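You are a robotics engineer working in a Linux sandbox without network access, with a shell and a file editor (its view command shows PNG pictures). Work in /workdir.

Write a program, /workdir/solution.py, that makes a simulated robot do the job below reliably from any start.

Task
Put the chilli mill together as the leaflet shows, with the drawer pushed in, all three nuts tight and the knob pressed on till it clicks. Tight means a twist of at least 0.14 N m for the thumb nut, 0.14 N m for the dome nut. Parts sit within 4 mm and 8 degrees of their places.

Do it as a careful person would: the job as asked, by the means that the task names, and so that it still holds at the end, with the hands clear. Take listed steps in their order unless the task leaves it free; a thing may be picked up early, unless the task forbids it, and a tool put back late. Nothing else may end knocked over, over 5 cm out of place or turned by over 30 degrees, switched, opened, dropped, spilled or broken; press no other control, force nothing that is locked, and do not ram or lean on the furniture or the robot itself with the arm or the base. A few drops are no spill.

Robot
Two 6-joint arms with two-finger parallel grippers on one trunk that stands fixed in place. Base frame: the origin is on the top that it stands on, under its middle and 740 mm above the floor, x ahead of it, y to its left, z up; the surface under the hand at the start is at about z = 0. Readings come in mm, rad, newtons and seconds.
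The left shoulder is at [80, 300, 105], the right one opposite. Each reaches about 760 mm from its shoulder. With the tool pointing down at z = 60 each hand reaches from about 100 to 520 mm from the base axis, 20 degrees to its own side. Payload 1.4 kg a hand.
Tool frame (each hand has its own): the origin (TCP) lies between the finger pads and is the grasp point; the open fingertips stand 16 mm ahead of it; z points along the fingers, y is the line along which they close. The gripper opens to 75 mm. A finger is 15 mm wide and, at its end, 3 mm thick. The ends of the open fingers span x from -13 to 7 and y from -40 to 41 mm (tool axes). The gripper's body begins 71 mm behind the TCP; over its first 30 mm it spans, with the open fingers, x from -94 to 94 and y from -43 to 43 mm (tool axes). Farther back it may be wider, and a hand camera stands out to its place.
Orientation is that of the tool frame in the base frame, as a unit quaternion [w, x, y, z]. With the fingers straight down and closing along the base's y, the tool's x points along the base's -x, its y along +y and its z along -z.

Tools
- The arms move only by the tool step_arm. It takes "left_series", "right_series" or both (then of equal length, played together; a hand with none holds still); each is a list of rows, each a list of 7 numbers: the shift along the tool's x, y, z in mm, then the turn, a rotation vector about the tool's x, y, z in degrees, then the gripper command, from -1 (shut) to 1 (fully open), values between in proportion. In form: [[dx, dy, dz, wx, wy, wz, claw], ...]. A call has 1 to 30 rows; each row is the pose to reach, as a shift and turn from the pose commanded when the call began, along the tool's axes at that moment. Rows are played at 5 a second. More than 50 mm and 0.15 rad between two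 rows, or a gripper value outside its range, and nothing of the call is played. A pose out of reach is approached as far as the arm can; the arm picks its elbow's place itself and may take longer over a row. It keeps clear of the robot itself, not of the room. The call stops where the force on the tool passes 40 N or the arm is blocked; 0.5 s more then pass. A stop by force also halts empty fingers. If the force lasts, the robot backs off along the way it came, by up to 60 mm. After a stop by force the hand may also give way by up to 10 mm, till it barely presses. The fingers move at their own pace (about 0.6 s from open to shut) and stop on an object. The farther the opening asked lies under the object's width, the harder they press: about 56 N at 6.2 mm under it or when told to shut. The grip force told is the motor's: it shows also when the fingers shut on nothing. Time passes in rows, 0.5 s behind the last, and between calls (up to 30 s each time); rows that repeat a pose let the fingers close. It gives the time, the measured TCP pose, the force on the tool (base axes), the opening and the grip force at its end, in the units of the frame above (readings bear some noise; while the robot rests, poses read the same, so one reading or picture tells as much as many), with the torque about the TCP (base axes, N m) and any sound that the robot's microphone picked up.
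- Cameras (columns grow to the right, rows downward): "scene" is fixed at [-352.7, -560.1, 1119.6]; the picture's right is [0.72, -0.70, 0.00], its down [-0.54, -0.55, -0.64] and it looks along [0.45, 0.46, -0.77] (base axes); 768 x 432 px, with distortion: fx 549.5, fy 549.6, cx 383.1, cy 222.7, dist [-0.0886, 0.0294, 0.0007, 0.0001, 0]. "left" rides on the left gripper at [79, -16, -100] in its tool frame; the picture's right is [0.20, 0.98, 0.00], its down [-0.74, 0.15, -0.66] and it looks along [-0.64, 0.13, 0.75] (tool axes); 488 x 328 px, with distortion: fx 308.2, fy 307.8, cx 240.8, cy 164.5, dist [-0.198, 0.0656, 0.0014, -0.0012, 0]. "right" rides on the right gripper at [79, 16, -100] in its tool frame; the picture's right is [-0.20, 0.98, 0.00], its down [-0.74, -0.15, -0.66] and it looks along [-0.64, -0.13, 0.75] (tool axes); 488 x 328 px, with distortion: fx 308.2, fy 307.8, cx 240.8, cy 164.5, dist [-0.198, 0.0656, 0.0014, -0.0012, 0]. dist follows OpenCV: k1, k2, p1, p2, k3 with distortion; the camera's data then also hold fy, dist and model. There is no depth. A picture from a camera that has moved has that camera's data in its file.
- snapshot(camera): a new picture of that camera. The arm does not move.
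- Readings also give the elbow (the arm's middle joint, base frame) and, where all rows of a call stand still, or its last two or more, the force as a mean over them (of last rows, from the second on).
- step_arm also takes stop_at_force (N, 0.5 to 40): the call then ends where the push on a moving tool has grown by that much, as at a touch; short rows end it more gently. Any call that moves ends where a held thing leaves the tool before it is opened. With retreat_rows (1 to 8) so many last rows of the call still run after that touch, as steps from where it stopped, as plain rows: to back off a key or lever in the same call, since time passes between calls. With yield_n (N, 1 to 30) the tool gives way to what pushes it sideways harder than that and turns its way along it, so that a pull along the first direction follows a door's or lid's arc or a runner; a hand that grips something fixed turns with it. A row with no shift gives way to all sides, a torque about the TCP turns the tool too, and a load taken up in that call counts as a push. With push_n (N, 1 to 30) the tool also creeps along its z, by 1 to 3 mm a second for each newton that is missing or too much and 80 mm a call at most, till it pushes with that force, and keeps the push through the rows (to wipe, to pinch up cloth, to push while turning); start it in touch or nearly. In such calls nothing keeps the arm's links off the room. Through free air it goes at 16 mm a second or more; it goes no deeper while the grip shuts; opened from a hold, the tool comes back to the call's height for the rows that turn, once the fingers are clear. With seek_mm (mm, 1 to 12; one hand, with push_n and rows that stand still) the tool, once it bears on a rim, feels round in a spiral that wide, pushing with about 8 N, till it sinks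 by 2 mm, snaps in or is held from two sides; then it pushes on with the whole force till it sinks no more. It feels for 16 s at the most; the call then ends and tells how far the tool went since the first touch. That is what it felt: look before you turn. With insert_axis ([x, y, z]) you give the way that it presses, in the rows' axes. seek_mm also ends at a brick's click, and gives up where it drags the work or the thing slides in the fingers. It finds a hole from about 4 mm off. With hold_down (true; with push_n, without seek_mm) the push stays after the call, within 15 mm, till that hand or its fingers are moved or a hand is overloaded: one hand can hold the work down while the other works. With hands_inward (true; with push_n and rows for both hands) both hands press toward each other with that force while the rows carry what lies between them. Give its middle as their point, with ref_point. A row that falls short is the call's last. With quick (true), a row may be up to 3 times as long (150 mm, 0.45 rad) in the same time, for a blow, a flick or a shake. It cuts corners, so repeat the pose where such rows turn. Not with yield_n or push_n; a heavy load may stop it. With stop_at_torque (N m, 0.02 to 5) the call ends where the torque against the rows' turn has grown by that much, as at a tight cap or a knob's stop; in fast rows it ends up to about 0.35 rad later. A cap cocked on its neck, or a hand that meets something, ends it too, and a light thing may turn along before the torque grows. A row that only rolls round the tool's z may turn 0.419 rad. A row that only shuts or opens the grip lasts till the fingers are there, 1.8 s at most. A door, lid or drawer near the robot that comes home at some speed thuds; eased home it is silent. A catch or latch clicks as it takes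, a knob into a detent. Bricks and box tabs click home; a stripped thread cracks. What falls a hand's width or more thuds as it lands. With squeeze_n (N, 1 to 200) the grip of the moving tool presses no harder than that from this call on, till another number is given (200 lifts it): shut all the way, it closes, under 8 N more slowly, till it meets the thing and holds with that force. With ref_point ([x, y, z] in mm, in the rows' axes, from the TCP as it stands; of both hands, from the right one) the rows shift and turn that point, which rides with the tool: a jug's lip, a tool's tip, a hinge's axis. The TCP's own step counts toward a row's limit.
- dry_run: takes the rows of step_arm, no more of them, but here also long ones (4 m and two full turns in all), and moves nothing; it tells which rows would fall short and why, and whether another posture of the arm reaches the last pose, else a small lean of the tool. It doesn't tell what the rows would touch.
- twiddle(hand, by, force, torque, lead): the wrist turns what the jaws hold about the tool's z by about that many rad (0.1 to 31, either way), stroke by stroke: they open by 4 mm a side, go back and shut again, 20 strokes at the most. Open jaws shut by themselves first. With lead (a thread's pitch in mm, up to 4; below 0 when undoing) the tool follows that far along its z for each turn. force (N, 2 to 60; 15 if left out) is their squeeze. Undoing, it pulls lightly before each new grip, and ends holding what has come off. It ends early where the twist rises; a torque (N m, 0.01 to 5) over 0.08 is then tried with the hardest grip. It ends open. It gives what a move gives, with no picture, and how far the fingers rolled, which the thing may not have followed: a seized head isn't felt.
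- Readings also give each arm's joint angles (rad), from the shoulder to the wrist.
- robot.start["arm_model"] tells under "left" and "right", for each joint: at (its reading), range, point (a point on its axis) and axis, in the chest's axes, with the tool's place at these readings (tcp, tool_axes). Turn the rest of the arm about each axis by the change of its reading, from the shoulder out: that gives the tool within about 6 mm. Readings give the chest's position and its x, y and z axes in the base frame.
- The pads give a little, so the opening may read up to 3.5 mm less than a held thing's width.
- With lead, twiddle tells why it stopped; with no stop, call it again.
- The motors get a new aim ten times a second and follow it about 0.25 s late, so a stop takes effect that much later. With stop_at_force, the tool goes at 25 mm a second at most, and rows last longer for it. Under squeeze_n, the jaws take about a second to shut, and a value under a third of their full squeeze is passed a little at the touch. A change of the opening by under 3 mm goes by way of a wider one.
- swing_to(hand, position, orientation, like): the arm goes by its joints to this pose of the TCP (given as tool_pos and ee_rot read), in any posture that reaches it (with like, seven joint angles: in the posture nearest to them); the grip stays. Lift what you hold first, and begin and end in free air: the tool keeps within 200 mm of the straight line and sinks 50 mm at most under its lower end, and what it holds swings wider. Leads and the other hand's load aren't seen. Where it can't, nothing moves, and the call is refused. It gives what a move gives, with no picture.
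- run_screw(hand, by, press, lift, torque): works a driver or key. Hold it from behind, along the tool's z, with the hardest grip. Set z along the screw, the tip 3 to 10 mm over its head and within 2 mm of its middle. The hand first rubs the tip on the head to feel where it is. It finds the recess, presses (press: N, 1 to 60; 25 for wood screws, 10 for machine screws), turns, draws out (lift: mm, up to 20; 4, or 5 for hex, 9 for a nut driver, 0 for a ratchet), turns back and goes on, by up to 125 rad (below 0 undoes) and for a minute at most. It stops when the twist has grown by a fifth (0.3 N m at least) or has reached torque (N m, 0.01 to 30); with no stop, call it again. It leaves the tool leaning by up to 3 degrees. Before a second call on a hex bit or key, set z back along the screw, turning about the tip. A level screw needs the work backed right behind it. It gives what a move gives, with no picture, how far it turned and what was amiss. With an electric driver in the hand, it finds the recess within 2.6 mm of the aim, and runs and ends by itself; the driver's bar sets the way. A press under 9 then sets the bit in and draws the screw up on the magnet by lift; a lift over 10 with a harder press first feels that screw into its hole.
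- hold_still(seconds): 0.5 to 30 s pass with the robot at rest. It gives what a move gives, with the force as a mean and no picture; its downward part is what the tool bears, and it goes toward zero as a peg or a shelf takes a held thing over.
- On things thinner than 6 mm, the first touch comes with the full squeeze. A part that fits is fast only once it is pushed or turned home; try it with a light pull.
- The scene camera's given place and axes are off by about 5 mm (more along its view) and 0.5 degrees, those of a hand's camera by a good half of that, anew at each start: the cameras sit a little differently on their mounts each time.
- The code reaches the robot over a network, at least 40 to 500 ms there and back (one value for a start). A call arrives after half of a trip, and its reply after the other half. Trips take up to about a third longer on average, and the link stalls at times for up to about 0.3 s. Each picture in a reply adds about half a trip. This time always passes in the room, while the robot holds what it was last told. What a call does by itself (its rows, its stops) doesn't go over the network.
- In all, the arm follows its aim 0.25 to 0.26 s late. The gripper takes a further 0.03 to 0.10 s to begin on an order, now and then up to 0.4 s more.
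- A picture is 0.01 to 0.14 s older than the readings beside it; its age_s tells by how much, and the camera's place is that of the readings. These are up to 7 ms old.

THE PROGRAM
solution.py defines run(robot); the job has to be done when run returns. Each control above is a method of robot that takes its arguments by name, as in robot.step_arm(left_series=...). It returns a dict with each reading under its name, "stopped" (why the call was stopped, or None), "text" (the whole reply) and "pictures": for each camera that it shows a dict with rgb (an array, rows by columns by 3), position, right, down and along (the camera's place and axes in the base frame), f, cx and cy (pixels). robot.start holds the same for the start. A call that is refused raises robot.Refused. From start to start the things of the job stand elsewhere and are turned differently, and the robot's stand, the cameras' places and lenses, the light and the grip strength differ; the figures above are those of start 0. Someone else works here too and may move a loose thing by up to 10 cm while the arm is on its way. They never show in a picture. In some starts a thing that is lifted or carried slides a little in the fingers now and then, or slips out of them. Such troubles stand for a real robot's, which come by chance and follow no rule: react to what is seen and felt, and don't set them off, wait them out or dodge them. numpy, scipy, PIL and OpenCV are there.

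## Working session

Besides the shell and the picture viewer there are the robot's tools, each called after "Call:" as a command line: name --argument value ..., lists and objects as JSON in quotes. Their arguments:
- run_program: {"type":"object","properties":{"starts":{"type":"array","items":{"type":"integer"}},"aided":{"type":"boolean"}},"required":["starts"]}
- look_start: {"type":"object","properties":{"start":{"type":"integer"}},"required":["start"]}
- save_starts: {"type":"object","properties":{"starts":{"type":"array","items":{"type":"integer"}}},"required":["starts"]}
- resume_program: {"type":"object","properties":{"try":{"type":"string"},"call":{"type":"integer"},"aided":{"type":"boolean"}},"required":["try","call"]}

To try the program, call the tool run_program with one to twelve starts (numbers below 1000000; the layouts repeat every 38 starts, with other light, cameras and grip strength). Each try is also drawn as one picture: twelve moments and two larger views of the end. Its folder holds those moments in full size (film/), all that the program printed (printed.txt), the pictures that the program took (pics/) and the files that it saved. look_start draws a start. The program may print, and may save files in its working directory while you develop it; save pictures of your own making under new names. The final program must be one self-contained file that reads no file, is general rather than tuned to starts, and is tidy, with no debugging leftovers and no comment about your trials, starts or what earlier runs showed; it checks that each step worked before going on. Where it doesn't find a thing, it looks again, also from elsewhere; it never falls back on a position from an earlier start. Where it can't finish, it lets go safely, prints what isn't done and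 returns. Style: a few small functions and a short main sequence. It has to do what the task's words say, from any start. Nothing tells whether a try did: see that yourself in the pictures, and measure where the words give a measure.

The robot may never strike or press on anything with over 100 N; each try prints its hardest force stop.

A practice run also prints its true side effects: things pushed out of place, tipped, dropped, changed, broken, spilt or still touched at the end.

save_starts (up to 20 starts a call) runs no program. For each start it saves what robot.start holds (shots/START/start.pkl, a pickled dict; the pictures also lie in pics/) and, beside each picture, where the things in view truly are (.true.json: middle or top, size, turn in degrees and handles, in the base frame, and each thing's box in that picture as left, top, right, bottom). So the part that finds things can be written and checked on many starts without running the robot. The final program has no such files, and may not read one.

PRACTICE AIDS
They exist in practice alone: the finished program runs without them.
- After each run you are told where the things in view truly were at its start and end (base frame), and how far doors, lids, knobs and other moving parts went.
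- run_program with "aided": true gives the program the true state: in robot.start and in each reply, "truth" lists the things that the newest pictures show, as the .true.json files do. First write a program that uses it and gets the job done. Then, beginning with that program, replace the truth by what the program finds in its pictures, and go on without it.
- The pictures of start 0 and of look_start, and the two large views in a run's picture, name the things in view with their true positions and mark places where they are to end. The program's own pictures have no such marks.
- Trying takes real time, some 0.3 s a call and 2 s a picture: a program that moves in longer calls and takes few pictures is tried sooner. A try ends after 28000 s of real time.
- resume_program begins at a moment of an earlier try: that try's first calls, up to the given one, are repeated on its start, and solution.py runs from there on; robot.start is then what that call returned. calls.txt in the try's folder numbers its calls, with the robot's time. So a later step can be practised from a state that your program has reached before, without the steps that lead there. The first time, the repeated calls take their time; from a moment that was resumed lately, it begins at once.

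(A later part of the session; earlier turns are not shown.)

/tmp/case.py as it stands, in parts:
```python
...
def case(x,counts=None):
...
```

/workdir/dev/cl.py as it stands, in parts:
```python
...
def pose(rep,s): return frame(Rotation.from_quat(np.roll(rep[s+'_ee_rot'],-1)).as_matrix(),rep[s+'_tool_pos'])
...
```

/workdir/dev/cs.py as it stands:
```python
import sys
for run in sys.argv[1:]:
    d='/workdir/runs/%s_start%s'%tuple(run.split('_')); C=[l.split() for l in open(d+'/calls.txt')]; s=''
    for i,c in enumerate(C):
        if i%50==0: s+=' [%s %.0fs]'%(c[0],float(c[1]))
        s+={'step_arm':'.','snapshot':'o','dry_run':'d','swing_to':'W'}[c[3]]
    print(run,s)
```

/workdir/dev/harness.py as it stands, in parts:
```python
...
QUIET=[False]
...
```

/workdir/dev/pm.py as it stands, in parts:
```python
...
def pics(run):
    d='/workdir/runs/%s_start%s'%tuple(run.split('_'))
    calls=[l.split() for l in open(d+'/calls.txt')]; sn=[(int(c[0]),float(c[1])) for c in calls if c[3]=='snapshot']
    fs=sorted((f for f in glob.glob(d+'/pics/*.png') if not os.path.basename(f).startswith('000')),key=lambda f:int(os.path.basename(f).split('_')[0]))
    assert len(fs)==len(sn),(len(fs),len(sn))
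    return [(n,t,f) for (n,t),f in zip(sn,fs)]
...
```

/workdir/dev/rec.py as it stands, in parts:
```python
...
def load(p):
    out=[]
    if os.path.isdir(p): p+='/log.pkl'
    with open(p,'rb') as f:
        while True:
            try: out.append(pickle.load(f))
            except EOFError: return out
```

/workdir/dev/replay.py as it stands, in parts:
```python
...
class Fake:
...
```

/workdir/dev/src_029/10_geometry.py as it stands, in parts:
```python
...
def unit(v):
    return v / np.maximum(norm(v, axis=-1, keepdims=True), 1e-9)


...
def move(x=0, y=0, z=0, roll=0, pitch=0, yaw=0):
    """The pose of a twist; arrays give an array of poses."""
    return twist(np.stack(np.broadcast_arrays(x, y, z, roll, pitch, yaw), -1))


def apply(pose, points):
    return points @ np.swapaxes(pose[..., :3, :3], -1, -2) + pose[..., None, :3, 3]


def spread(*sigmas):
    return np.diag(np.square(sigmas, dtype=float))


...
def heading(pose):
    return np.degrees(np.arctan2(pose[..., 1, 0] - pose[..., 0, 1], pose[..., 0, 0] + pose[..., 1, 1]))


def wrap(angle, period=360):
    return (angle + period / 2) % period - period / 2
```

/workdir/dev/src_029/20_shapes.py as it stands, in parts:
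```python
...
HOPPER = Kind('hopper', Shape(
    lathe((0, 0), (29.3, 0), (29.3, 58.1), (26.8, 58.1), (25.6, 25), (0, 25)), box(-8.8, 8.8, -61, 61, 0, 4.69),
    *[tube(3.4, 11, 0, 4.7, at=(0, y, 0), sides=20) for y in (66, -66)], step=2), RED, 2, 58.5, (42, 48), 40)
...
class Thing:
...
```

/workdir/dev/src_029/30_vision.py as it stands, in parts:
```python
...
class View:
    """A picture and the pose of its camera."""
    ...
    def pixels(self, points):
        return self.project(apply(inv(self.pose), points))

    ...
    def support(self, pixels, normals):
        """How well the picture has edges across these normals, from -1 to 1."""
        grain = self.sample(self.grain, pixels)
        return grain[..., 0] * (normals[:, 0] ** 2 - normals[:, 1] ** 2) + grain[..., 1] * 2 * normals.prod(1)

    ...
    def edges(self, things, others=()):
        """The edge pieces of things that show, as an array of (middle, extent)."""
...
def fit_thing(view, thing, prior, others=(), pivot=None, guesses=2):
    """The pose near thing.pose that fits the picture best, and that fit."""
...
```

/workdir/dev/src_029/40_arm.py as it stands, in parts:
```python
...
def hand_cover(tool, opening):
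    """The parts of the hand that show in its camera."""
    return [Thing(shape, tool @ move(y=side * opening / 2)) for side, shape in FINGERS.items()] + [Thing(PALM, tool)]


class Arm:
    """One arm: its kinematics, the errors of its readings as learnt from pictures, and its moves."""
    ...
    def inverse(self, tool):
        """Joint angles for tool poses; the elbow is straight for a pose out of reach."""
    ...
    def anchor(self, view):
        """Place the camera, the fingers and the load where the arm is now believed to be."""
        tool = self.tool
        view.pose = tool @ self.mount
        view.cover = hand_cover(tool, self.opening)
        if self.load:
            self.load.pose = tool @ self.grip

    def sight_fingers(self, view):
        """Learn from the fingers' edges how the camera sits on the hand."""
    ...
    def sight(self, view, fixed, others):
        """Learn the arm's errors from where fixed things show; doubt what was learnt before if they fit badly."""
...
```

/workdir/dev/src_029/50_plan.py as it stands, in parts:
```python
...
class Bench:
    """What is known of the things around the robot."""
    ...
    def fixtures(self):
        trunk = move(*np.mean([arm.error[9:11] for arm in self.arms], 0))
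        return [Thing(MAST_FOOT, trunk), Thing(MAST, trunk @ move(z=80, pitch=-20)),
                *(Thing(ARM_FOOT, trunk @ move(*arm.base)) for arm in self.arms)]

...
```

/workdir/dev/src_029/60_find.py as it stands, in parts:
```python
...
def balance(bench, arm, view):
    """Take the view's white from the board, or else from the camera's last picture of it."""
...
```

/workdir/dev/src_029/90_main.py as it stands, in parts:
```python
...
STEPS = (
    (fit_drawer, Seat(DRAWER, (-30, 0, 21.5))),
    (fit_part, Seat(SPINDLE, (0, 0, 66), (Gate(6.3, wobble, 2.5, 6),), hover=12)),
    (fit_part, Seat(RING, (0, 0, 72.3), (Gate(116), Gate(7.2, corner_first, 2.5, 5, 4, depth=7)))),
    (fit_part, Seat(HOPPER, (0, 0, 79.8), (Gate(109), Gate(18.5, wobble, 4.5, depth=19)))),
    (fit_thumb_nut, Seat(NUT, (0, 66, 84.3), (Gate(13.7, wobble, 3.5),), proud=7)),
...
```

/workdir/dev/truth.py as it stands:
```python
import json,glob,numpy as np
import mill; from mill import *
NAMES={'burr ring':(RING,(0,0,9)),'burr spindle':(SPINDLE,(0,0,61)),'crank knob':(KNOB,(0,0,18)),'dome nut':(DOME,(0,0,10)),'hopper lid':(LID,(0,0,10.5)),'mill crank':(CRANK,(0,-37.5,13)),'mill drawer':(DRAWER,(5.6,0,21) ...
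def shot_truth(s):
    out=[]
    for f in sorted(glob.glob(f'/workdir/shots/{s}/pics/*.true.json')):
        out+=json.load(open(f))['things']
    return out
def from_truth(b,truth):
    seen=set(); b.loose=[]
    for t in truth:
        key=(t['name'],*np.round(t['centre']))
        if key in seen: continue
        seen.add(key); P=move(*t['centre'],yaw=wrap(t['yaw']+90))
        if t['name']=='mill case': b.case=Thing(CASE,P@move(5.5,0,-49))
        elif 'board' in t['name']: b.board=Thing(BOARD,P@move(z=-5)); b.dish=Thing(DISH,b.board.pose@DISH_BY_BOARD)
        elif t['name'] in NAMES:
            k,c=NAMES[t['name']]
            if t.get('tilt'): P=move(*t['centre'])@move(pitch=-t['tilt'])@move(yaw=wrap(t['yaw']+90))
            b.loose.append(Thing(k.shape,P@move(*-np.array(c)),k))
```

View /tmp/a.png

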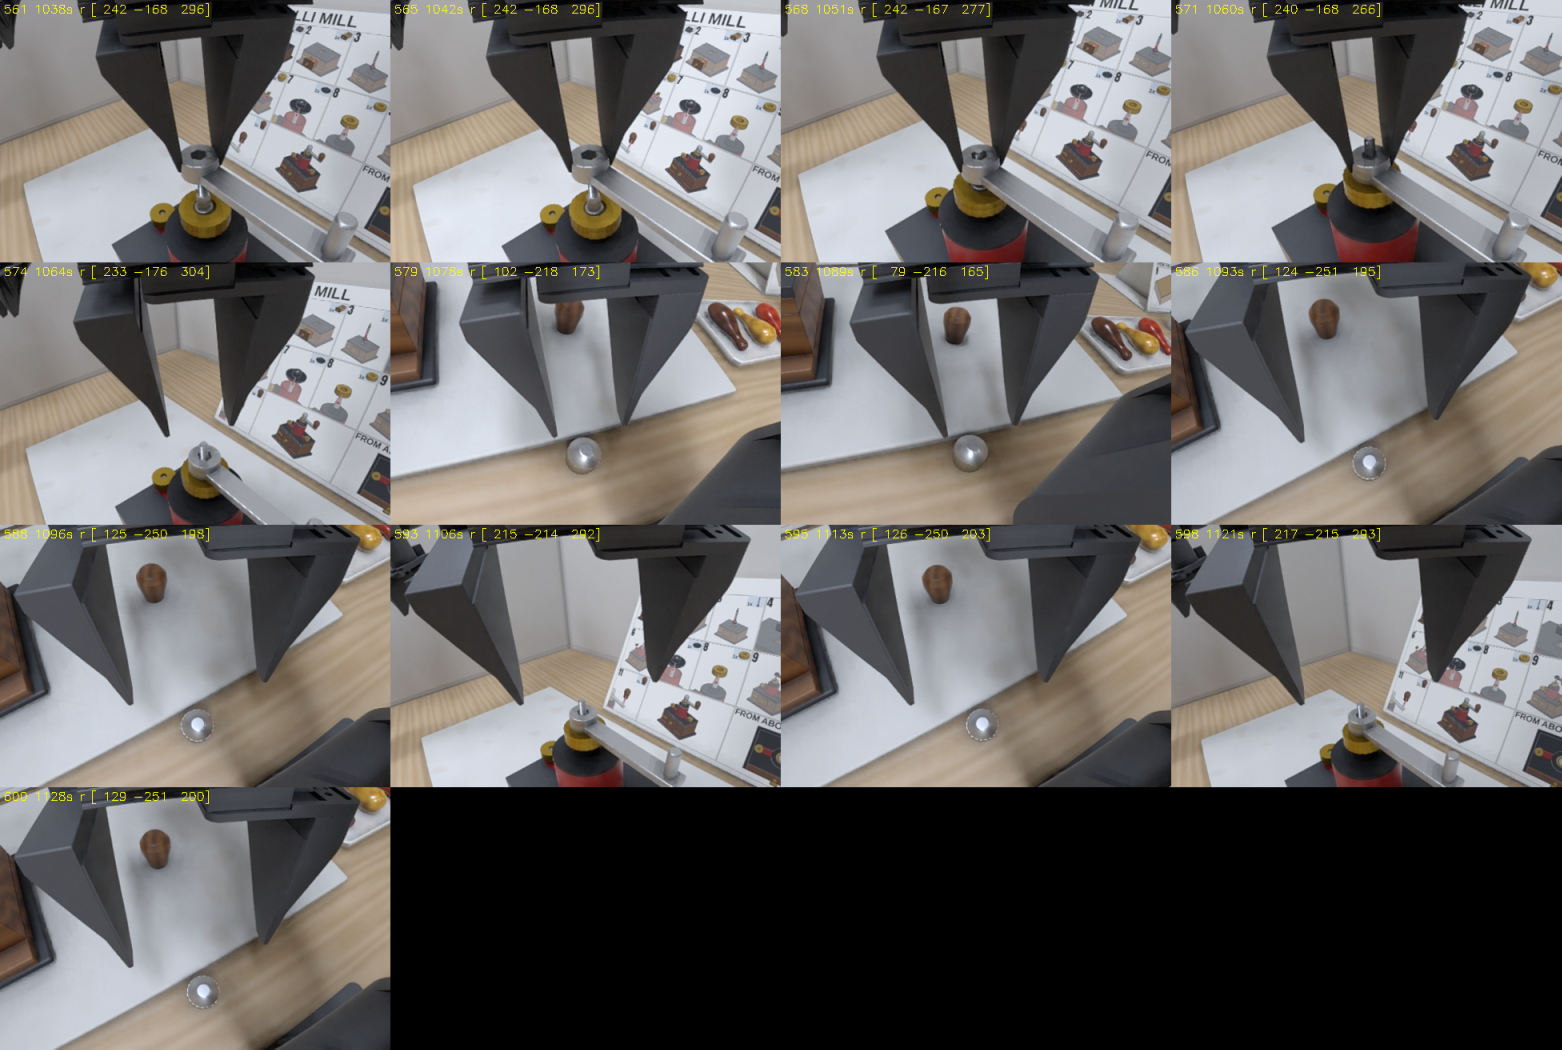

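```bash
cd /workdir/dev; ps aux | grep pr.py | head -3; cat /tmp/pr232.txt /tmp/pr211.txt; tail -5 /tmp/pr_029_232/out.txt; tail -5 /tmp/pr_029_211/out.txt; cat harness.py | head -120
```

```text
agent     2965  0.0  0.0   4320  2672 ?        S    13:11   0:00 grep pr.py
0 drawer : the hand does not get to the crank
('desync', 52, 'right')
[23 96s] recognise 0 left; missing []
[23 96s] SEARCHED ['hopper [409. -90.  41.] lean 0', 'spacer ring [117. 227.   6.] lean 0', 'thumb nut [260. -37.  18.] lean 0', 'spindle [384. 261.  71.] lean 0', 'lid [440. 191.  21.] lean 1', 'dome nut [118.  -9.  10.] lean 0', 'thumb nut [186.  96.  18.] lean 0', 'knob [ 204. -212.   28.] lean 0', 'burr ring [116. 120.  10.] lean 0', 'crank [ 133. -180.   13.] lean 2', 'drawer [196. 437.  30.] lean 1'] missing []
[23 96s] DONE survey
[23 96s] CHECKPOINT 0
[23 96s] STEP 0 drawer
[47 128s] approach ['crank'] -> False
[47 128s] close_look [150.  62.   9.]
[47 128s] route right 4 rows to [131.  62.  81.] cost 0.0 {} self 52
[47 128s] ('desync', 52, 'right')
[47 128s] CHECKPOINT end
import os,sys,pickle,time,io
import numpy as np, cv2
import mill
np.set_printoptions(precision=2,suppress=True,linewidth=170)
class Rec:
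    def __init__(s,robot,n0=0):
        s._r=robot; s.start=robot.start; s.Refused=robot.Refused; s.n=n0; s.f=open('log.pkl','wb'); s.t0=time.time(); s.c0=time.process_time(); s.sim=robot.start.get('time',0); s.pic=None; s.out=open('out.txt','w',buffering=1)
        pickle.dump(('start',{},robot.start,0),s.f); os.makedirs('ov',exist_ok=True)
    def __getattr__(s,n):
        f=getattr(s._r,n)
        def g(**k):
            flush(); t=time.time(); r=f(**k); s.n+=1; s.sim=r.get('time',s.sim); s.last=r
            q=dict(r)
            if 'pictures' in q: q['pictures']={c:{a:(b if a!='rgb' else cv2.imencode('.png',b)[1]) for a,b in p.items()} for c,p in q['pictures'].items()}
            pickle.dump((n,k,q,time.time()-t),s.f); s.f.flush()
            if r.get('stopped'): log('STOP',n,r['stopped'])
            ex=extra(r)
            if ex and n!='snapshot': log('  text:',ex)
            return r
        return g
def extra(r):
    return ' | '.join(l for l in r.get('text','').split('\n') if l and not l.startswith(('left_','right_','time:','chest','head pan','left joints','right joints','stops so far','every row is')))[:400]
def load(p):
    out=[]
    with open(p+'/log.pkl','rb') as f:
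        while True:
            try: e=pickle.load(f)
            except (EOFError,pickle.UnpicklingError): return out
            for q in e[2].get('pictures',{}).values():
                if q['rgb'].ndim<3: q['rgb']=cv2.imdecode(q['rgb'],1)
            out.append(e)
R=None; OV={}
def log(*a):
    if R is None: print(*a)
    else: print('[%d %.0fs]'%(R.n,R.sim),*[('%.2f'%x if isinstance(x,float) else x) for x in a],file=R.out)
def flush():
    for v,n,items in OV.values(): cv2.imwrite('ov/%03d.jpg'%n,overlay(v,items),[1,88])
    OV.clear()
def overlay(v,items,k=2):
    im=cv2.resize((255*(v.rgb[...,::-1]/255)**.75).astype(np.uint8),None,fx=k,fy=k,interpolation=cv2.INTER_CUBIC)
    for uv,s in items:
        for p in ((uv+.5)*k-.5).round().astype(int):
            if 0<=p[0]<im.shape[1] and 0<=p[1]<im.shape[0]: im[p[1],p[0]]=(0,255,0) if s>.3 else (0,0,255)
    return im[::-1,::-1] if v.size[0]<600 else im
def mark(view,pts,s=1):
    OV.setdefault(id(view),(view,R.n if R else 0,[]))[2].append((view.pixels(pts),s))
_fit=mill.fit_edges
QUIET=[False]
def fit_edges(view,edges,pivot,prior,guesses=2,start=None):
    f=_fit(view,edges,pivot,prior,guesses,start)
    if R and len(edges) and not QUIET[0] and (start is not None or sys._getframe(1).f_code.co_name!='fit_thing'):
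        mark(view,mill.apply(pivot@mill.twist(f.twist)@mill.inv(pivot),edges[:,0]),f.support)
    return f
mill.fit_edges=fit_edges
def named():
    d={k:v for k,v in vars(mill).items() if isinstance(v,(mill.Shape,mill.Kind))}
    d.update({k+'.shape':v.shape for k,v in d.items() if isinstance(v,mill.Kind)}); return d
def save(name,obj):
    ids={id(v):k for k,v in named().items()}
    class P(pickle.Pickler):
        def persistent_id(s,o): return 'robot' if o is R else ids.get(id(o))
    with open('ck_%s.pkl'%name,'wb') as f: pickle.dump(R.n,f); P(f).dump(obj)
    log('CHECKPOINT',name)
def restore(path,robot=None):
    class U(pickle.Unpickler):
        def persistent_load(s,k): return robot or R if k=='robot' else named()[k]
    with open(path,'rb') as f:
        n=pickle.load(f)
        if R: R.n=n
        return U(f).load()
def begin(robot):
    global R; R=Rec(robot); return R
def end():
    flush(); print('calls',R.n,'sim %.0f real %.0f cpu %.0f'%(R.sim,time.time()-R.t0,time.process_time()-R.c0))
def trace(*names):
    """log calls of mill functions"""
    def wrapf(n,f):
        def g(*a,**k):
            r=f(*a,**k); log(n,[x.kind.name for x in a if isinstance(x,mill.Thing) and x.kind],'->',r if not isinstance(r,mill.Carry) else '%s %.1f tilt %.0f az %.0f'%(r.arm.side,r.cost,180-mill.lean(r.tool),np.degrees(np.arctan2(*(-(r.goal@r.tool)[1::-1,0]))))); return r
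        return g
    for n in names: setattr(mill,n,wrapf(n,getattr(mill,n)))
_ft=mill.fit_thing
def fit_thing(view,thing,*a,**k):
    p,f=_ft(view,thing,*a,**k)
    if not QUIET[0]: log('   fit',thing.kind.name if thing.kind else '','s%d l%d'%(100*f.support,f.length),f.twist,'at',p[:3,3],'lean %.1f yaw %.1f'%(mill.lean(p),mill.heading(p)))
    return p,f
mill.fit_thing=fit_thing
_sight=mill.Arm.sight
def sight(s,*a,**k):
    f=_sight(s,*a,**k)
    if f.length: log('   sight',s.side,'s%d l%d'%(100*f.support,f.length),f.twist)
    return f
mill.Arm.sight=sight
def state(a,tag=''):
    r=R.last; log(tag,'tcp',a.tool[:3,3],'w',a.opening,'F',np.array(r.get(a.side+'_contact_force',[])),'T',np.array(r.get(a.side+'_wrist_torque',[])),*(('load',a.load.pose[:3,3],'lean %.1f'%mill.lean(a.load.pose)) if a.load else ()))
def truth(name):
    for t in R.last.get('truth',[]):
        if name in t['name']: log('   TRUTH',t['name'],t['centre'],t['yaw'],t['tilt'])
_settle=mill.Arm.settle
def settle(s,path,*a,**k):
    n=R.n; r=_settle(s,path,*a,**k); log('     settle',R.n-n,'miss',(s.forward(s.read)-s.forward(path[-1]))[:3,3],'slack %.2f'%s.slack(s.read).min(),'STICK' if r else ''); return r
mill.Arm.settle=settle
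START=int(os.getcwd().split('start')[-1].split('_')[0]) if 'runs/' in os.getcwd() else None
```

```bash
cd /workdir/dev; python cs.py 029_211 | cut -c1-400; python pm.py 029_211 145-200; cat /tmp/pr232.txt; grep -n "hopper" /tmp/pr_029_232/out.txt | tail -40
```

```text
029_211  [1 1s]W..W..o..o..o..o.o.o.o.o.odd..o...o..o.o..o...o.dd [51 139s].o.....o..o.o...o...oddddd...o...o..o.o...o..o..o. [101 216s].o.....odddd..o...o..o.o...o..o..odddd..o.o..o.o.. [151 301s]o......o....o..o..odddd...o...o....o....o...o..o.o [201 372s]....o...o.....o..o...o..o......o..o..o.o.o..o..... [251 448s].o.....o..o......o......o......o......o..o..o...o. [301 521s]..odddd..o..o.o..o.o
6:[10 30s]    identify [ 440. -112.   19.] False -> hopper [411. -91.  38.] lean 0 0.59
42:[23 96s] SEARCHED ['hopper [409. -90.  41.] lean 0', 'spacer ring [117. 227.   6.] lean 0', 'thumb nut [260. -37.  18.] lean 0', 'spindle [384. 261.  71.] lean 0', 'lid [440. 191.  21.] lean 1', 'dome nut [118.  -9.  10.] lean 0', 'thumb nut [186.  96.  18.] lean 0', 'knob [ 204. -212.   28.] lean 0', 'burr ring [116. 120.  10.] lean 0', 'crank [ 133. -180.   13.] lean 2', 'drawer [196. 437.  30.] lean 1'] missing []
```

View /tmp/a.png

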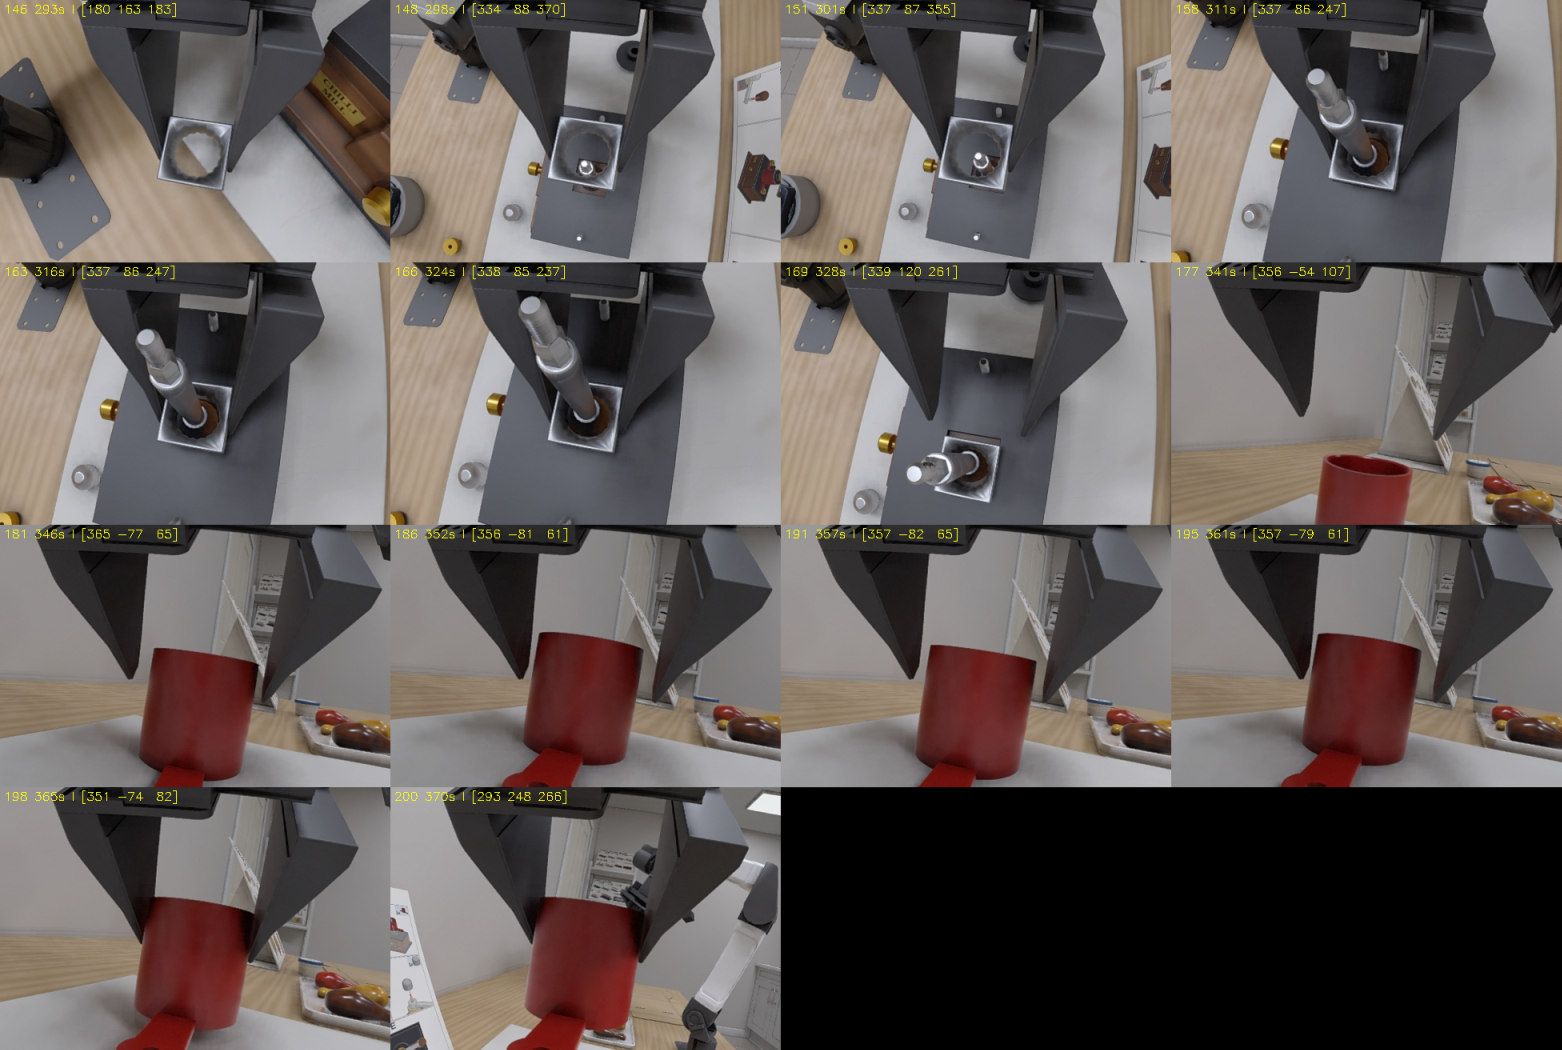

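```bash
cd /workdir/dev; cat p.py | head -50; cat exp.py; cat pm.py; sed -n 1,71p src/10_geometry.py | grep -n "^def \|^class \|^import\|^from"; tail -3 /tmp/pr_029_232/out.txt; cat /tmp/pr232.txt
```

```text
import sys; sys.path.insert(0,'/workdir/dev')
from replay import *
import pickle,time
def way(b,seat):
    G=b.case.pose@move(*seat.place)
    return G@move([-64,-103,-103,-104],[0,18,-18,0],[0,5,5,20],yaw=[0,-11,11,0]) if seat.kind is DRAWER else lifted(G,seat.gates[0].height+seat.hover+6)
def after(b,p,G):
    a=lean(G); h=unit(np.cross((0,0,1),G[:3,2])); f=0 if a<=p.kind.tipping else 90 if abs(a-90)<16 else a; m=apply(G,p.shape.middle)[0]
    return b.resting(p.shape,move(*m)@twist([0,0,0,*(f-a)*h])@move(*-m)@G)
def bench(s):
    if s>=100: d=rundir('019_%d'%(s-100)); return H.restore(d+'/ck_0.pkl',Fake(pickle.load(open(d+'/log.pkl','rb'))[2]))
    b=Bench(Fake(pickle.load(open(f'/workdir/shots/{s}/start.pkl','rb')))); from_truth(b,shot_truth(s)); return b
if __name__=='__main__':
  for s in map(int,sys.argv[1:]):
    b=bench(s); out=[]; t=time.time()
    for f,seat in STEPS:
        kind=seat.kind; ps=[p for p in b.loose if p.kind is kind]; G=b.case.pose@move(*seat.place)
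        if not ps: out.append('-'); b.fitted.append(Thing(kind.shape,G,kind)); continue
        p=ps[0]; txt=kind.name[:3]
        try:
            for k in range(3):
                c=plan(b,p,way(b,seat)); txt+=' %s%.0f/%d'%(c.arm.side[0],c.cost,180-lean(c.tool))
                if c.final and c.cost<BLOCKED: break
                txt+='s%d>%d'%(lean(c.skew),lean(c.goal)); p.pose=after(b,p,c.goal)
                if c.cost>=BLOCKED: raise Trouble
        except Trouble: txt+=' XXX'
        if not(c.final and c.cost<3 and k==0): out.append(txt)
        b.loose.remove(p); p.pose=G; b.fitted.append(p)
    print(s,'%.0fs'%(time.time()-t),' | '.join(out),flush=True)
import harness as H; from harness import log,state
import traceback,time
H.trace('plan','approach')
from truth import *
TRUE={}
def tru(*names):
    return ' '.join('%s%s y%d t%d'%(t['name'].split()[-1],np.array(t['centre']),t['yaw'],t['tilt']) for t in H.R.last.get('truth',[]) if (not names or any(n in t['name'] for n in names)) and t['name'] in NAMES and (t['centre'][2]>65 or names and names[0] in t['name']))
def spy(name,after=None,before=None,quiet=False):
    f=getattr(mill,name)
    def g(*a,**k):
        if before: before(*a)
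        q=H.QUIET[0]; H.QUIET[0]=q or quiet
        try: r=f(*a,**k)
        finally: H.QUIET[0]=q
        if after: after(r,*a)
        return r
    g.__name__=name; setattr(mill,name,g); mill.STEPS=tuple((g if s is f else s,seat) for s,seat in mill.STEPS)
def desc(p): return '%s %s lean %.0f'%(p.kind.name,p.middle.round(),lean(p.pose))
def recog(r,b,v,bare,*a):
    for p in b.loose: H.mark(v,v.edges([p],b.things())[:,0])
    for s in r: H.mark(v,s+np.random.randn(200,3)*2,0)
    log('recognise',len(r),'left; missing',[k.name for k in b.missing()])
spy('find_mill',lambda r,b: log('MILL',untwist(b.case.pose)),quiet=True)
spy('recognise',recog,quiet=True)
spy('identify',lambda r,b,v,s,t: log('   identify',s.round(),t,'->',desc(r[0]),'%.2f'%r[1]) if r[1]>.4 else 0,quiet=True)
spy('close_look',before=lambda b,p,*a: log('close_look',p.round()))
spy('search',lambda r,b,d: log('SEARCHED',[desc(p) for p in b.loose],'missing',[k.name for k in b.missing()]))
spy('nut_height',lambda r,b,a,n,g: log('HEIGHT %.1f'%r,tru('nut','crank')))
spy('stroke',lambda r,a,t,w: log('   stroke T',np.array(r[a.side+'_wrist_torque']),'w',a.opening))
spy('best_stroke',lambda r,*a: log('best_stroke',r[0].side,len(r[1]),'tilt %.0f'%(180-lean(r[1][0]))))
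spy('regard_load',lambda r,b,a: log('  load',a.load.kind.name,untwist(inv(b.case.pose)@a.load.pose),tru(a.load.kind.name.split()[-1],'spindle')))
spy('press',lambda r,a,F: log('press',F,r[a.side+'_contact_force']))

spy('let_go',lambda r,b,a: log('let go',a.tool[:3,3]))
spy('confirm',lambda r,b,*a: log('CONFIRMED',r.kind.name,tru()))

spy('track',lambda r,b,v,p,s: log('  NOT TRACKED',p.kind.name) if not r else 0)
LIMIT=[1e9]
def attempt(b,f,*a):
    name=f.__name__
    if a and isinstance(a[0],Seat): i=[s for _,s in mill.STEPS].index(a[0]); name='%d %s'%(i,a[0].kind.name); H.save(str(i) if not os.path.exists('ck_%d.pkl'%i) else '%d_%d'%(i,H.R.n),b)
    if H.R.sim>LIMIT[0] and f.__name__!='make_room': raise Over
    log('STEP',name)
    try: f(b,*a); log('DONE',name); return True
    except Trouble as e:
        log('TROUBLE',e); print(name,':',e)
        try: mill.recover(b)
        except Trouble as e: log('TROUBLE in recover',e); print('recover:',e)
mill.attempt=attempt
import os
def main(robot,limit=1e9,ck=None,first=0,last=99):
    R=H.begin(robot); LIMIT[0]=limit
    try:
        if not ck: mill.STEPS=mill.STEPS[:last+1]; mill.run(R)
        else:
            b=H.restore(ck)
            for f,seat in mill.STEPS[first:last+1]:
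                if not any(attempt(b,f,seat) or (attempt(b,mill.inspect,[s for _,s in mill.STEPS].index(seat)) and False) for _ in range(3)): break
            for a in b.arms: mill.make_room(b,a)
    except Over: print('OVER TIME')
    except Exception: log(traceback.format_exc()); print(traceback.format_exc()[-600:])
    finally: H.end()

def light(v):
    import copy
    w=copy.copy(v); w.rgb=np.uint8(v.rgb); w.smooth=None
    for k in ('gradients','grain'): w.__dict__.pop(k,0)
    return w
def keep(b,views,part): H.save('v%d'%H.R.n,(b,[light(v) for v in views],part,H.R.last.get('truth',[])))
def said(r,b,views,part):
    t=Thing(part.shape,r[0],part.kind); log('LIKELIEST',desc(part),'->',desc(t),'%.2f'%r[1],'| TRUE',true_of(part.kind,t.middle))
    for v in views: H.mark(v,v.edges([t])[:,0])
def true_of(kind,near):
    ts=[t for t in H.R.last.get('truth',[]) if t['name'] in NAMES and NAMES[t['name']][0] is kind]
    t=min(ts,key=lambda t: norm(t['centre']-near),default=None)
    return t and (t['centre'],t['tilt'])
spy('likeliest',said,before=keep,quiet=True)
def chaos(robot,limit):
    R=H.begin(robot); rng=np.random.default_rng(H.START); b=Bench(R); res=[]
    try:
        attempt(b,mill.survey)
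        seats=[s for _,s in mill.STEPS[:5]+mill.STEPS[6:]]; w=np.array([1,1.5,2,1,2.5,1.5,1.5,2,3,3.]); order=rng.choice(10,10,False,w/w.sum())
        for i in order:
            if R.sim>limit: break
            seat=seats[i]; kind=seat.kind; goal=b.case.pose@move(*seat.place); rise=seat.gates[0].height+seat.hover+6 if seat.gates else 0
            way=lifted(goal,rise) if seat.gates else goal@move([-64,-103,-103],[0,18,-18],[0,5,5],yaw=[0,-11,11]); st={}
            def over(c): return (c.goal@move(z=rise+14) if seat.gates else goal@move(-104,0,20))@inv(c.arm.grip)
            def drop(b):
                c=mill.fetch(b,kind,way); a=c.arm; mill.make_room(b,a); path=b.route(a,a.nearest(over(c))); aims=a.ahead(path); k=int(rng.uniform(0,.75)*len(path))
                a.command(aims[:k+3],np.where(np.arange(len(aims[:k+3]))<k,-1,min(2*(kind.width+14)/OPEN-1,1))); log('DROPPED',kind.name,a.tool[:3,3]); st['dropped']=R.sim
                a.set_opening(0); mill.regard_load(b,a)
            def again(b):
                if kind is NUT and len([p for p in b.loose if p.kind is NUT])==1 and not st.get('both'): st['both']=1; mill.search(b,lambda: NUT not in b.missing())
                keepoff=[p for p in b.loose if p in before and p.kind is kind]
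                for p in keepoff: p.kind=CRANK_PIN
                try: c=mill.fetch(b,kind,way)
                finally:
                    for p in keepoff: p.kind=kind
                mill.travel(b,c.arm,over(c)); mill.check_grip(b,c); st['tilt']=true_of(kind,c.arm.load.middle); st['t']=R.sim; mill.put_by(b,c.arm,0)
            H.save('c%d'%R.n,b)
            for _ in range(2):
                if 'dropped' not in st: attempt(b,drop)
            before=list(b.loose)
            for n in range(4):
                if 'tilt' not in st and R.sim-st.get('dropped',0)<420: attempt(b,again)
            r='%s %s n%d %ds'%(kind.name,'FAIL' if 'tilt' not in st else 'ok' if st['tilt'] and st['tilt'][1]<12 else 'WRONG %s'%(st['tilt'],),n,st.get('t',R.sim)-st.get('dropped',0)); log('RESULT',r); print('RESULT',r)
    except Exception: log(traceback.format_exc()); print(traceback.format_exc()[-600:])
    finally: H.end()
"""pm.py run lo hi : montage of the program's pictures between calls; prints camera places"""
import sys,glob,json,os,cv2,numpy as np
def pics(run):
    d='/workdir/runs/%s_start%s'%tuple(run.split('_'))
    calls=[l.split() for l in open(d+'/calls.txt')]; sn=[(int(c[0]),float(c[1])) for c in calls if c[3]=='snapshot']
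    fs=sorted((f for f in glob.glob(d+'/pics/*.png') if not os.path.basename(f).startswith('000')),key=lambda f:int(os.path.basename(f).split('_')[0]))
    assert len(fs)==len(sn),(len(fs),len(sn))
    return [(n,t,f) for (n,t),f in zip(sn,fs)]
if __name__=='__main__':
    run=sys.argv[1]; sel=[]
    for a in sys.argv[2:]:
        lo,hi=(map(int,a.split('-')) if '-' in a else (int(a),)*2); sel+=[p for p in pics(run) if lo<=p[0]<=hi]
    ims=[]
    for n,t,f in sel:
        im=cv2.imread(f); j=json.load(open(f[:-3]+'json')); im=np.uint8(255*(im/255)**.75)
        im=cv2.resize(im[::-1,::-1] if 'scene' not in f else im,(488,328)).copy()
        cv2.putText(im,'%d %.0fs %s %s'%(n,t,f.split('_')[-1][0],np.round(j['position']).astype(int)),(4,16),0,.5,(0,255,255),1); ims.append(im)
    k=3 if len(ims)<=9 else 4
    ims+=[ims[0]*0]*(-len(ims)%k); m=np.vstack([np.hstack(ims[i:i+k]) for i in range(0,len(ims),k)])
    cv2.imwrite('/tmp/a.png',m if k==3 else cv2.resize(m,None,fx=.8,fy=.8,interpolation=cv2.INTER_AREA))
6:import re
7:from contextlib import suppress
8:from dataclasses import dataclass, field
9:from functools import cache, cached_property
10:from itertools import product
12:import cv2
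13:import numpy as np
14:from numpy.linalg import inv, norm
15:from scipy.ndimage import maximum_filter, minimum_filter
16:from scipy.spatial.transform import Rotation
19:class Trouble(Exception):
25:def unit(v):
29:def frame(axes, origin):
35:def twist(x):
41:def untwist(pose):
46:def move(x=0, y=0, z=0, roll=0, pitch=0, yaw=0):
51:def apply(pose, points):
55:def spread(*sigmas):
59:def lean(pose):
64:def heading(pose):
68:def wrap(angle, period=360):
[122 311s] route left 4 rows to [306. 232. 162.] cost 0.0 {} self 133
[125 324s] OFF by 127
[125 324s]    sight left s57 l1284 [ 0.52  0.45  1.54 -0.12  0.22 -0.09]
```

```bash
cd /workdir/dev; pkill -f pr.py; cat > lr.py <<'EOF'
"""light replay: place the cameras of all pictures of a run -> /tmp/lr/RUN.pkl"""
import sys,os; sys.path.insert(0,'/workdir/dev')
if __name__=='__main__': sys.path.insert(0,'/tmp/v29')
from replay import *
from pm import pics
import pickle,json,cv2,harness as H
H.QUIET[0]=True; mill.Arm.sight=H._sight
np.set_printoptions(precision=1,suppress=True,linewidth=200)
def picture(f):
    j=json.load(open(f[:-3]+'json')); j['rgb']=cv2.imread(f)[...,::-1]; return j
def fresh(run):
    s=int(run.split('_')[1]); b=Bench(Fake(pickle.load(open(f'/workdir/shots/{s}/start.pkl','rb')))); from_truth(b,shot_truth(s)); return b
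def opening(a,v):
    def sup(w):
        v.cover=hand_cover(a.tool,w); e=v.edges(v.cover[:2]); e=e[apply(inv(a.tool),e[:,0])[:,2]>-50]
        p,q=v.pixels(e[:,0]),v.pixels(e[:,0]+.1*e[:,1]); return np.average(v.support(p[None],unit(q-p)[:,::-1]*(1,-1))[0],weights=norm(q-p,axis=1))
    w=max(np.arange(0,75.1,1.5),key=sup); return w
def view_of(run,r,b):
    v=View(picture(r['f'])); v.pose=r['pose']; v.cover=hand_cover(r['tool'],r['w']); v.near=b.fixtures(); v.white=r['white']; return v
def recs(run): return pickle.load(open('/tmp/lr/%s.pkl'%run,'rb'))
if __name__=='__main__':
  os.makedirs('/tmp/lr',exist_ok=True)
  for run in sys.argv[1:]:
    b=fresh(run); out=[]; count={'left':0,'right':0}
    for n,t,f in pics(run):
        if 'scene' in f: continue
        a=b.arms['right' in f]; v=View(picture(f)); a.read=a.inverse(v.pose@inv(a.stated_mount)); a.opening=75; a.anchor(v); count[a.side]+=1
        if n<14 or count[a.side]==1 and n<25: a.sight_fingers(v)
        else:
            a.opening=opening(a,v); a.anchor(v)
            if a.opening>73: a.sight_fingers(v)
        fixed=[b.case]+[b.board]*bool(norm((a.tool-b.case.pose)[:2,3])>130); v.near=b.fixtures(); fit=a.sight(v,fixed,[]); balance(b,a,v)
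        out.append(dict(n=n,f=f,side=a.side,pose=v.pose,tool=a.tool,w=a.opening,support=fit.support,length=fit.length,white=v.white))
    pickle.dump(out,open('/tmp/lr/%s.pkl'%run,'wb')); print(run,len(out),flush=True)
EOF
export OPENBLAS_NUM_THREADS=1
(nohup python lr.py 029_232 029_202 029_203 029_204 029_205 029_206 > /tmp/lr1.txt 2>&1 &) ; (nohup python lr.py 029_211 029_207 029_208 029_209 029_210 029_237 > /tmp/lr2.txt 2>&1 &) ; sleep 100; cat /tmp/lr1.txt /tmp/lr2.txt; python pm.py 029_232 174-228
```

```text
029_232 197
029_211 245
```

View /tmp/a.png

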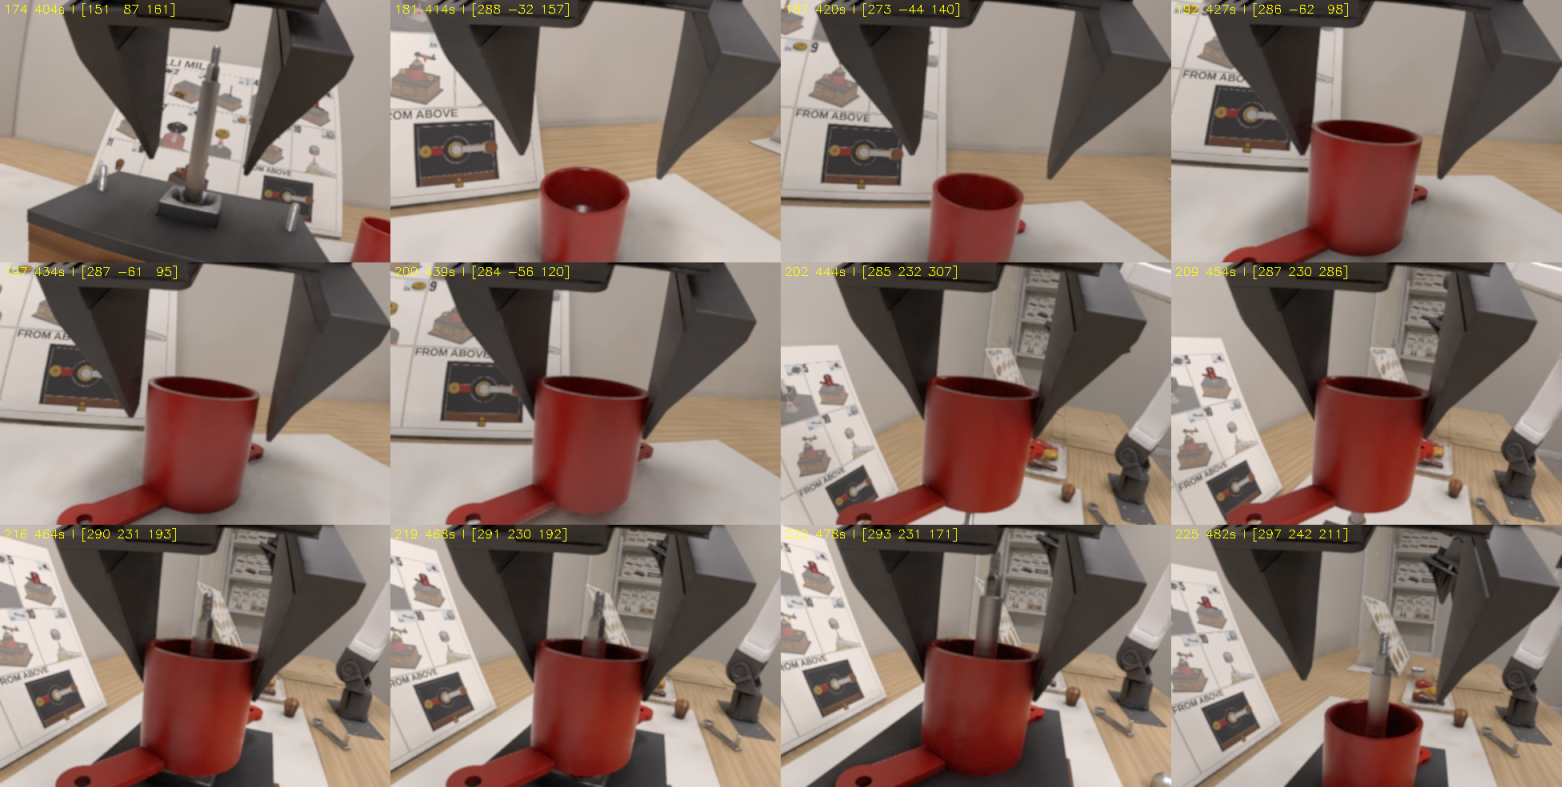

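```bash
cd /workdir/dev; cat > hy.py <<'EOF'
from lr import *
import time
def scan(v,pose,others):
    out=[]
    for yaw in range(0,180,15):
        g=pose@move(yaw=yaw); p,f=fit_thing(v,Thing(HOPPER.shape,g,HOPPER),spread(1,1,1,1,1,6),others,g,1); out.append((f.evidence,f.support,f.length,heading(p)%180))
    return out
for run in sys.argv[1:]:
    b=fresh(run); R=recs(run); C=b.case.pose
    held=[i for i,r in enumerate(R) if 55<r['w']<61 and norm((r['tool']-C)[:2,3])<25 and r['tool'][2,3]>120]
    if not held: print(run,'none'); continue
    i0=held[0]
    while 55<R[i0-1]['w']<61: i0-=1
    i1=held[0]
    while 55<R[i1+1]['w']<61: i1+=1
    pad=apply(R[i0-1]['tool'],np.array([[0,0,9.]]))[0]
    fitted=[Thing(s.kind.shape,C@move(*s.place),s.kind) for _,s in STEPS[:3]]
    for i in range(i0-3,i1+2):
        r=R[i]; v=view_of(run,r,b); p=apply(r['tool'],np.array([[0,0,9.]]))[0]
        g=move(*pad[:2],10) if i<i0 else move(*p-(0,0,44)) if i<=i1 else C@move(z=79.8)
        pose,f=max((fit_thing(v,Thing(HOPPER.shape,g@move(yaw=y),HOPPER),spread(4,4,4,3,3,5),[b.case]+fitted) for y in (0,60,120)),key=lambda o:o[1].support)
        t=time.time(); o=scan(v,pose,[b.case]+fitted); t=time.time()-t; best=max(o); rest=max(x for x in o if abs(wrap(x[3]-best[3],180))>12)
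        print(run,r['n'],'tab' if i<i0 else 'held' if i<=i1 else 'seat','best e%.1f s%.2f l%d y%d'%best,'| next e%.1f s%.2f l%d y%d'%rest,'| margin %.1f  %.1fs'%(best[0]-rest[0],t))
EOF
export OPENBLAS_NUM_THREADS=1; cat /tmp/lr?.txt; python hy.py 029_232 029_211 029_202 029_207
```

```text
029_232 197
029_202 185
029_211 245
029_207 220
029_232 187 tab best e38.0 s0.70 l677 y90 | next e37.0 s0.69 l676 y69 | margin 1.1  1.2s
029_232 192 tab best e55.7 s0.67 l1289 y34 | next e43.3 s0.65 l961 y61 | margin 12.4  1.5s
029_232 197 tab best e57.8 s0.67 l1361 y33 | next e43.6 s0.65 l987 y61 | margin 14.2  1.4s
029_232 200 held best e46.5 s0.60 l1376 y34 | next e33.0 s0.57 l951 y79 | margin 13.5  1.6s
029_232 202 held best e41.6 s0.56 l1398 y155 | next e34.2 s0.58 l952 y6 | margin 7.4  1.1s
029_232 209 held best e41.5 s0.56 l1390 y153 | next e33.8 s0.58 l953 y4 | margin 7.7  1.0s
029_232 216 held best e37.6 s0.55 l1322 y153 | next e30.9 s0.56 l900 y3 | margin 6.8  1.0s
029_232 219 held best e38.3 s0.55 l1324 y152 | next e31.2 s0.57 l895 y3 | margin 7.1  1.1s
029_232 222 held best e36.4 s0.55 l1207 y152 | next e28.2 s0.55 l850 y172 | margin 8.2  1.2s
029_232 225 seat best e34.3 s0.66 l666 y178 | next e33.9 s0.66 l657 y30 | margin 0.4  0.7s
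029_211 186 tab best e41.3 s0.70 l753 y14 | next e30.1 s0.64 l607 y27 | margin 11.3  1.0s
029_211 191 tab best e44.1 s0.82 l561 y14 | next e35.0 s0.72 l550 y27 | margin 9.1  0.8s
029_211 195 tab best e41.2 s0.70 l748 y14 | next e27.8 s0.60 l639 y29 | margin 13.4  0.9s
029_211 198 held best e34.3 s0.66 l659 y14 | next e23.0 s0.56 l592 y32 | margin 11.3  1.2s
029_211 200 held best e27.0 s0.58 l670 y179 | next e19.1 s0.51 l633 y13 | margin 7.9  0.8s
029_211 205 held best e22.9 s0.54 l671 y0 | next e14.7 s0.46 l631 y14 | margin 8.3  1.0s
029_211 209 held best e25.5 s0.57 l674 y0 | next e14.7 s0.46 l631 y14 | margin 10.8  0.9s
029_211 215 held best e24.2 s0.56 l665 y179 | next e14.3 s0.46 l625 y14 | margin 9.9  1.0s
029_211 218 held best e23.4 s0.55 l666 y0 | next e11.7 s0.43 l629 y13 | margin 11.7  1.0s
029_211 222 held best e25.8 s0.57 l670 y179 | next e15.5 s0.47 l608 y15 | margin 10.3  1.0s
029_211 225 held best e22.8 s0.54 l679 y0 | next e13.8 s0.45 l623 y13 | margin 9.0  0.8s
029_211 232 held best e25.9 s0.57 l680 y179 | next e11.8 s0.43 l614 y15 | margin 14.1  0.8s
029_211 235 held best e25.6 s0.57 l675 y0 | next e14.0 s0.45 l623 y14 | margin 11.6  0.8s
029_211 238 held best e26.5 s0.55 l766 y0 | next e11.4 s0.42 l655 y15 | margin 15.1  0.6s
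029_211 240 held best e26.5 s0.55 l768 y179 | next e10.6 s0.41 l666 y16 | margin 15.8  0.6s
029_211 242 held best e26.1 s0.55 l768 y179 | next e11.7 s0.42 l681 y15 | margin 14.4  0.6s
029_211 245 held best e25.9 s0.55 l756 y0 | next e11.0 s0.42 l656 y16 | margin 14.9  0.8s
029_211 252 held best e25.7 s0.55 l770 y179 | next e9.7 s0.40 l680 y16 | margin 16.1  0.9s
029_211 258 held best e25.4 s0.54 l765 y179 | next e11.8 s0.42 l678 y15 | margin 13.6  0.9s
029_211 261 held best e26.3 s0.55 l755 y0 | next e10.4 s0.41 l680 y16 | margin 15.9  0.8s
029_211 268 held best e25.6 s0.54 l769 y0 | next e10.4 s0.41 l679 y16 | margin 15.2  0.9s
029_211 275 held best e25.1 s0.54 l765 y179 | next e10.3 s0.41 l691 y16 | margin 14.8  0.8s
029_211 282 held best e24.2 s0.53 l765 y179 | next e11.1 s0.42 l682 y16 | margin 13.1  0.9s
029_211 289 held best e24.8 s0.54 l765 y179 | next e11.3 s0.42 l676 y16 | margin 13.5  0.9s
029_211 292 held best e28.2 s0.57 l778 y0 | next e10.9 s0.41 l710 y14 | margin 17.2  1.0s
029_211 295 held best e31.0 s0.59 l793 y179 | next e17.6 s0.48 l688 y13 | margin 13.4  1.1s
029_211 299 held best e28.5 s0.57 l789 y179 | next e15.8 s0.46 l691 y15 | margin 12.6  1.0s
029_211 303 seat best e7.4 s0.43 l323 y84 | next e7.1 s0.43 l293 y64 | margin 0.3  0.4s
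029_202 199 tab best e3.8 s0.47 l83 y136 | next e3.1 s0.44 l86 y122 | margin 0.7  0.2s
029_202 206 tab best e57.1 s0.66 l1375 y88 | next e37.7 s0.67 l733 y9 | margin 19.4  0.9s
029_202 208 tab best e75.8 s0.71 l1717 y88 | next e44.5 s0.66 l963 y8 | margin 31.2  1.2s
029_202 211 held best e58.9 s0.63 l1658 y89 | next e35.2 s0.59 l932 y166 | margin 23.7  1.0s
029_202 213 held best e65.7 s0.67 l1652 y179 | next e46.0 s0.68 l927 y114 | margin 19.8  1.4s
029_202 216 held best e63.2 s0.65 l1657 y179 | next e46.6 s0.70 l895 y108 | margin 16.6  1.4s
029_202 218 held best e63.5 s0.66 l1616 y179 | next e38.8 s0.64 l873 y88 | margin 24.7  1.3s
029_202 221 held best e59.3 s0.65 l1552 y0 | next e36.3 s0.63 l831 y106 | margin 23.0  1.3s
029_202 224 seat best e34.3 s0.57 l989 y0 | next e33.4 s0.63 l746 y130 | margin 0.9  0.6s
029_207 239 tab best e8.9 s0.80 l61 y135 | next e8.9 s0.80 l61 y90 | margin 0.0  0.2s
029_207 247 tab best e32.0 s0.57 l895 y115 | next e25.5 s0.56 l711 y41 | margin 6.4  0.8s
029_207 250 tab best e66.2 s0.69 l1539 y115 | next e45.9 s0.66 l1010 y87 | margin 20.3  1.5s
029_207 253 held best e61.5 s0.66 l1531 y116 | next e42.4 s0.64 l968 y71 | margin 19.1  1.3s
029_207 255 held best e56.3 s0.63 l1533 y178 | next e44.7 s0.66 l996 y146 | margin 11.6  1.2s
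029_207 260 held best e59.7 s0.65 l1534 y0 | next e47.5 s0.69 l946 y125 | margin 12.2  0.9s
029_207 262 held best e55.0 s0.63 l1495 y0 | next e39.2 s0.62 l951 y147 | margin 15.8  1.2s
029_207 265 held best e46.1 s0.59 l1386 y1 | next e33.7 s0.60 l856 y136 | margin 12.4  1.1s
029_207 268 seat best e39.1 s0.64 l892 y0 | next e38.5 s0.68 l725 y121 | margin 0.6  0.9s
```

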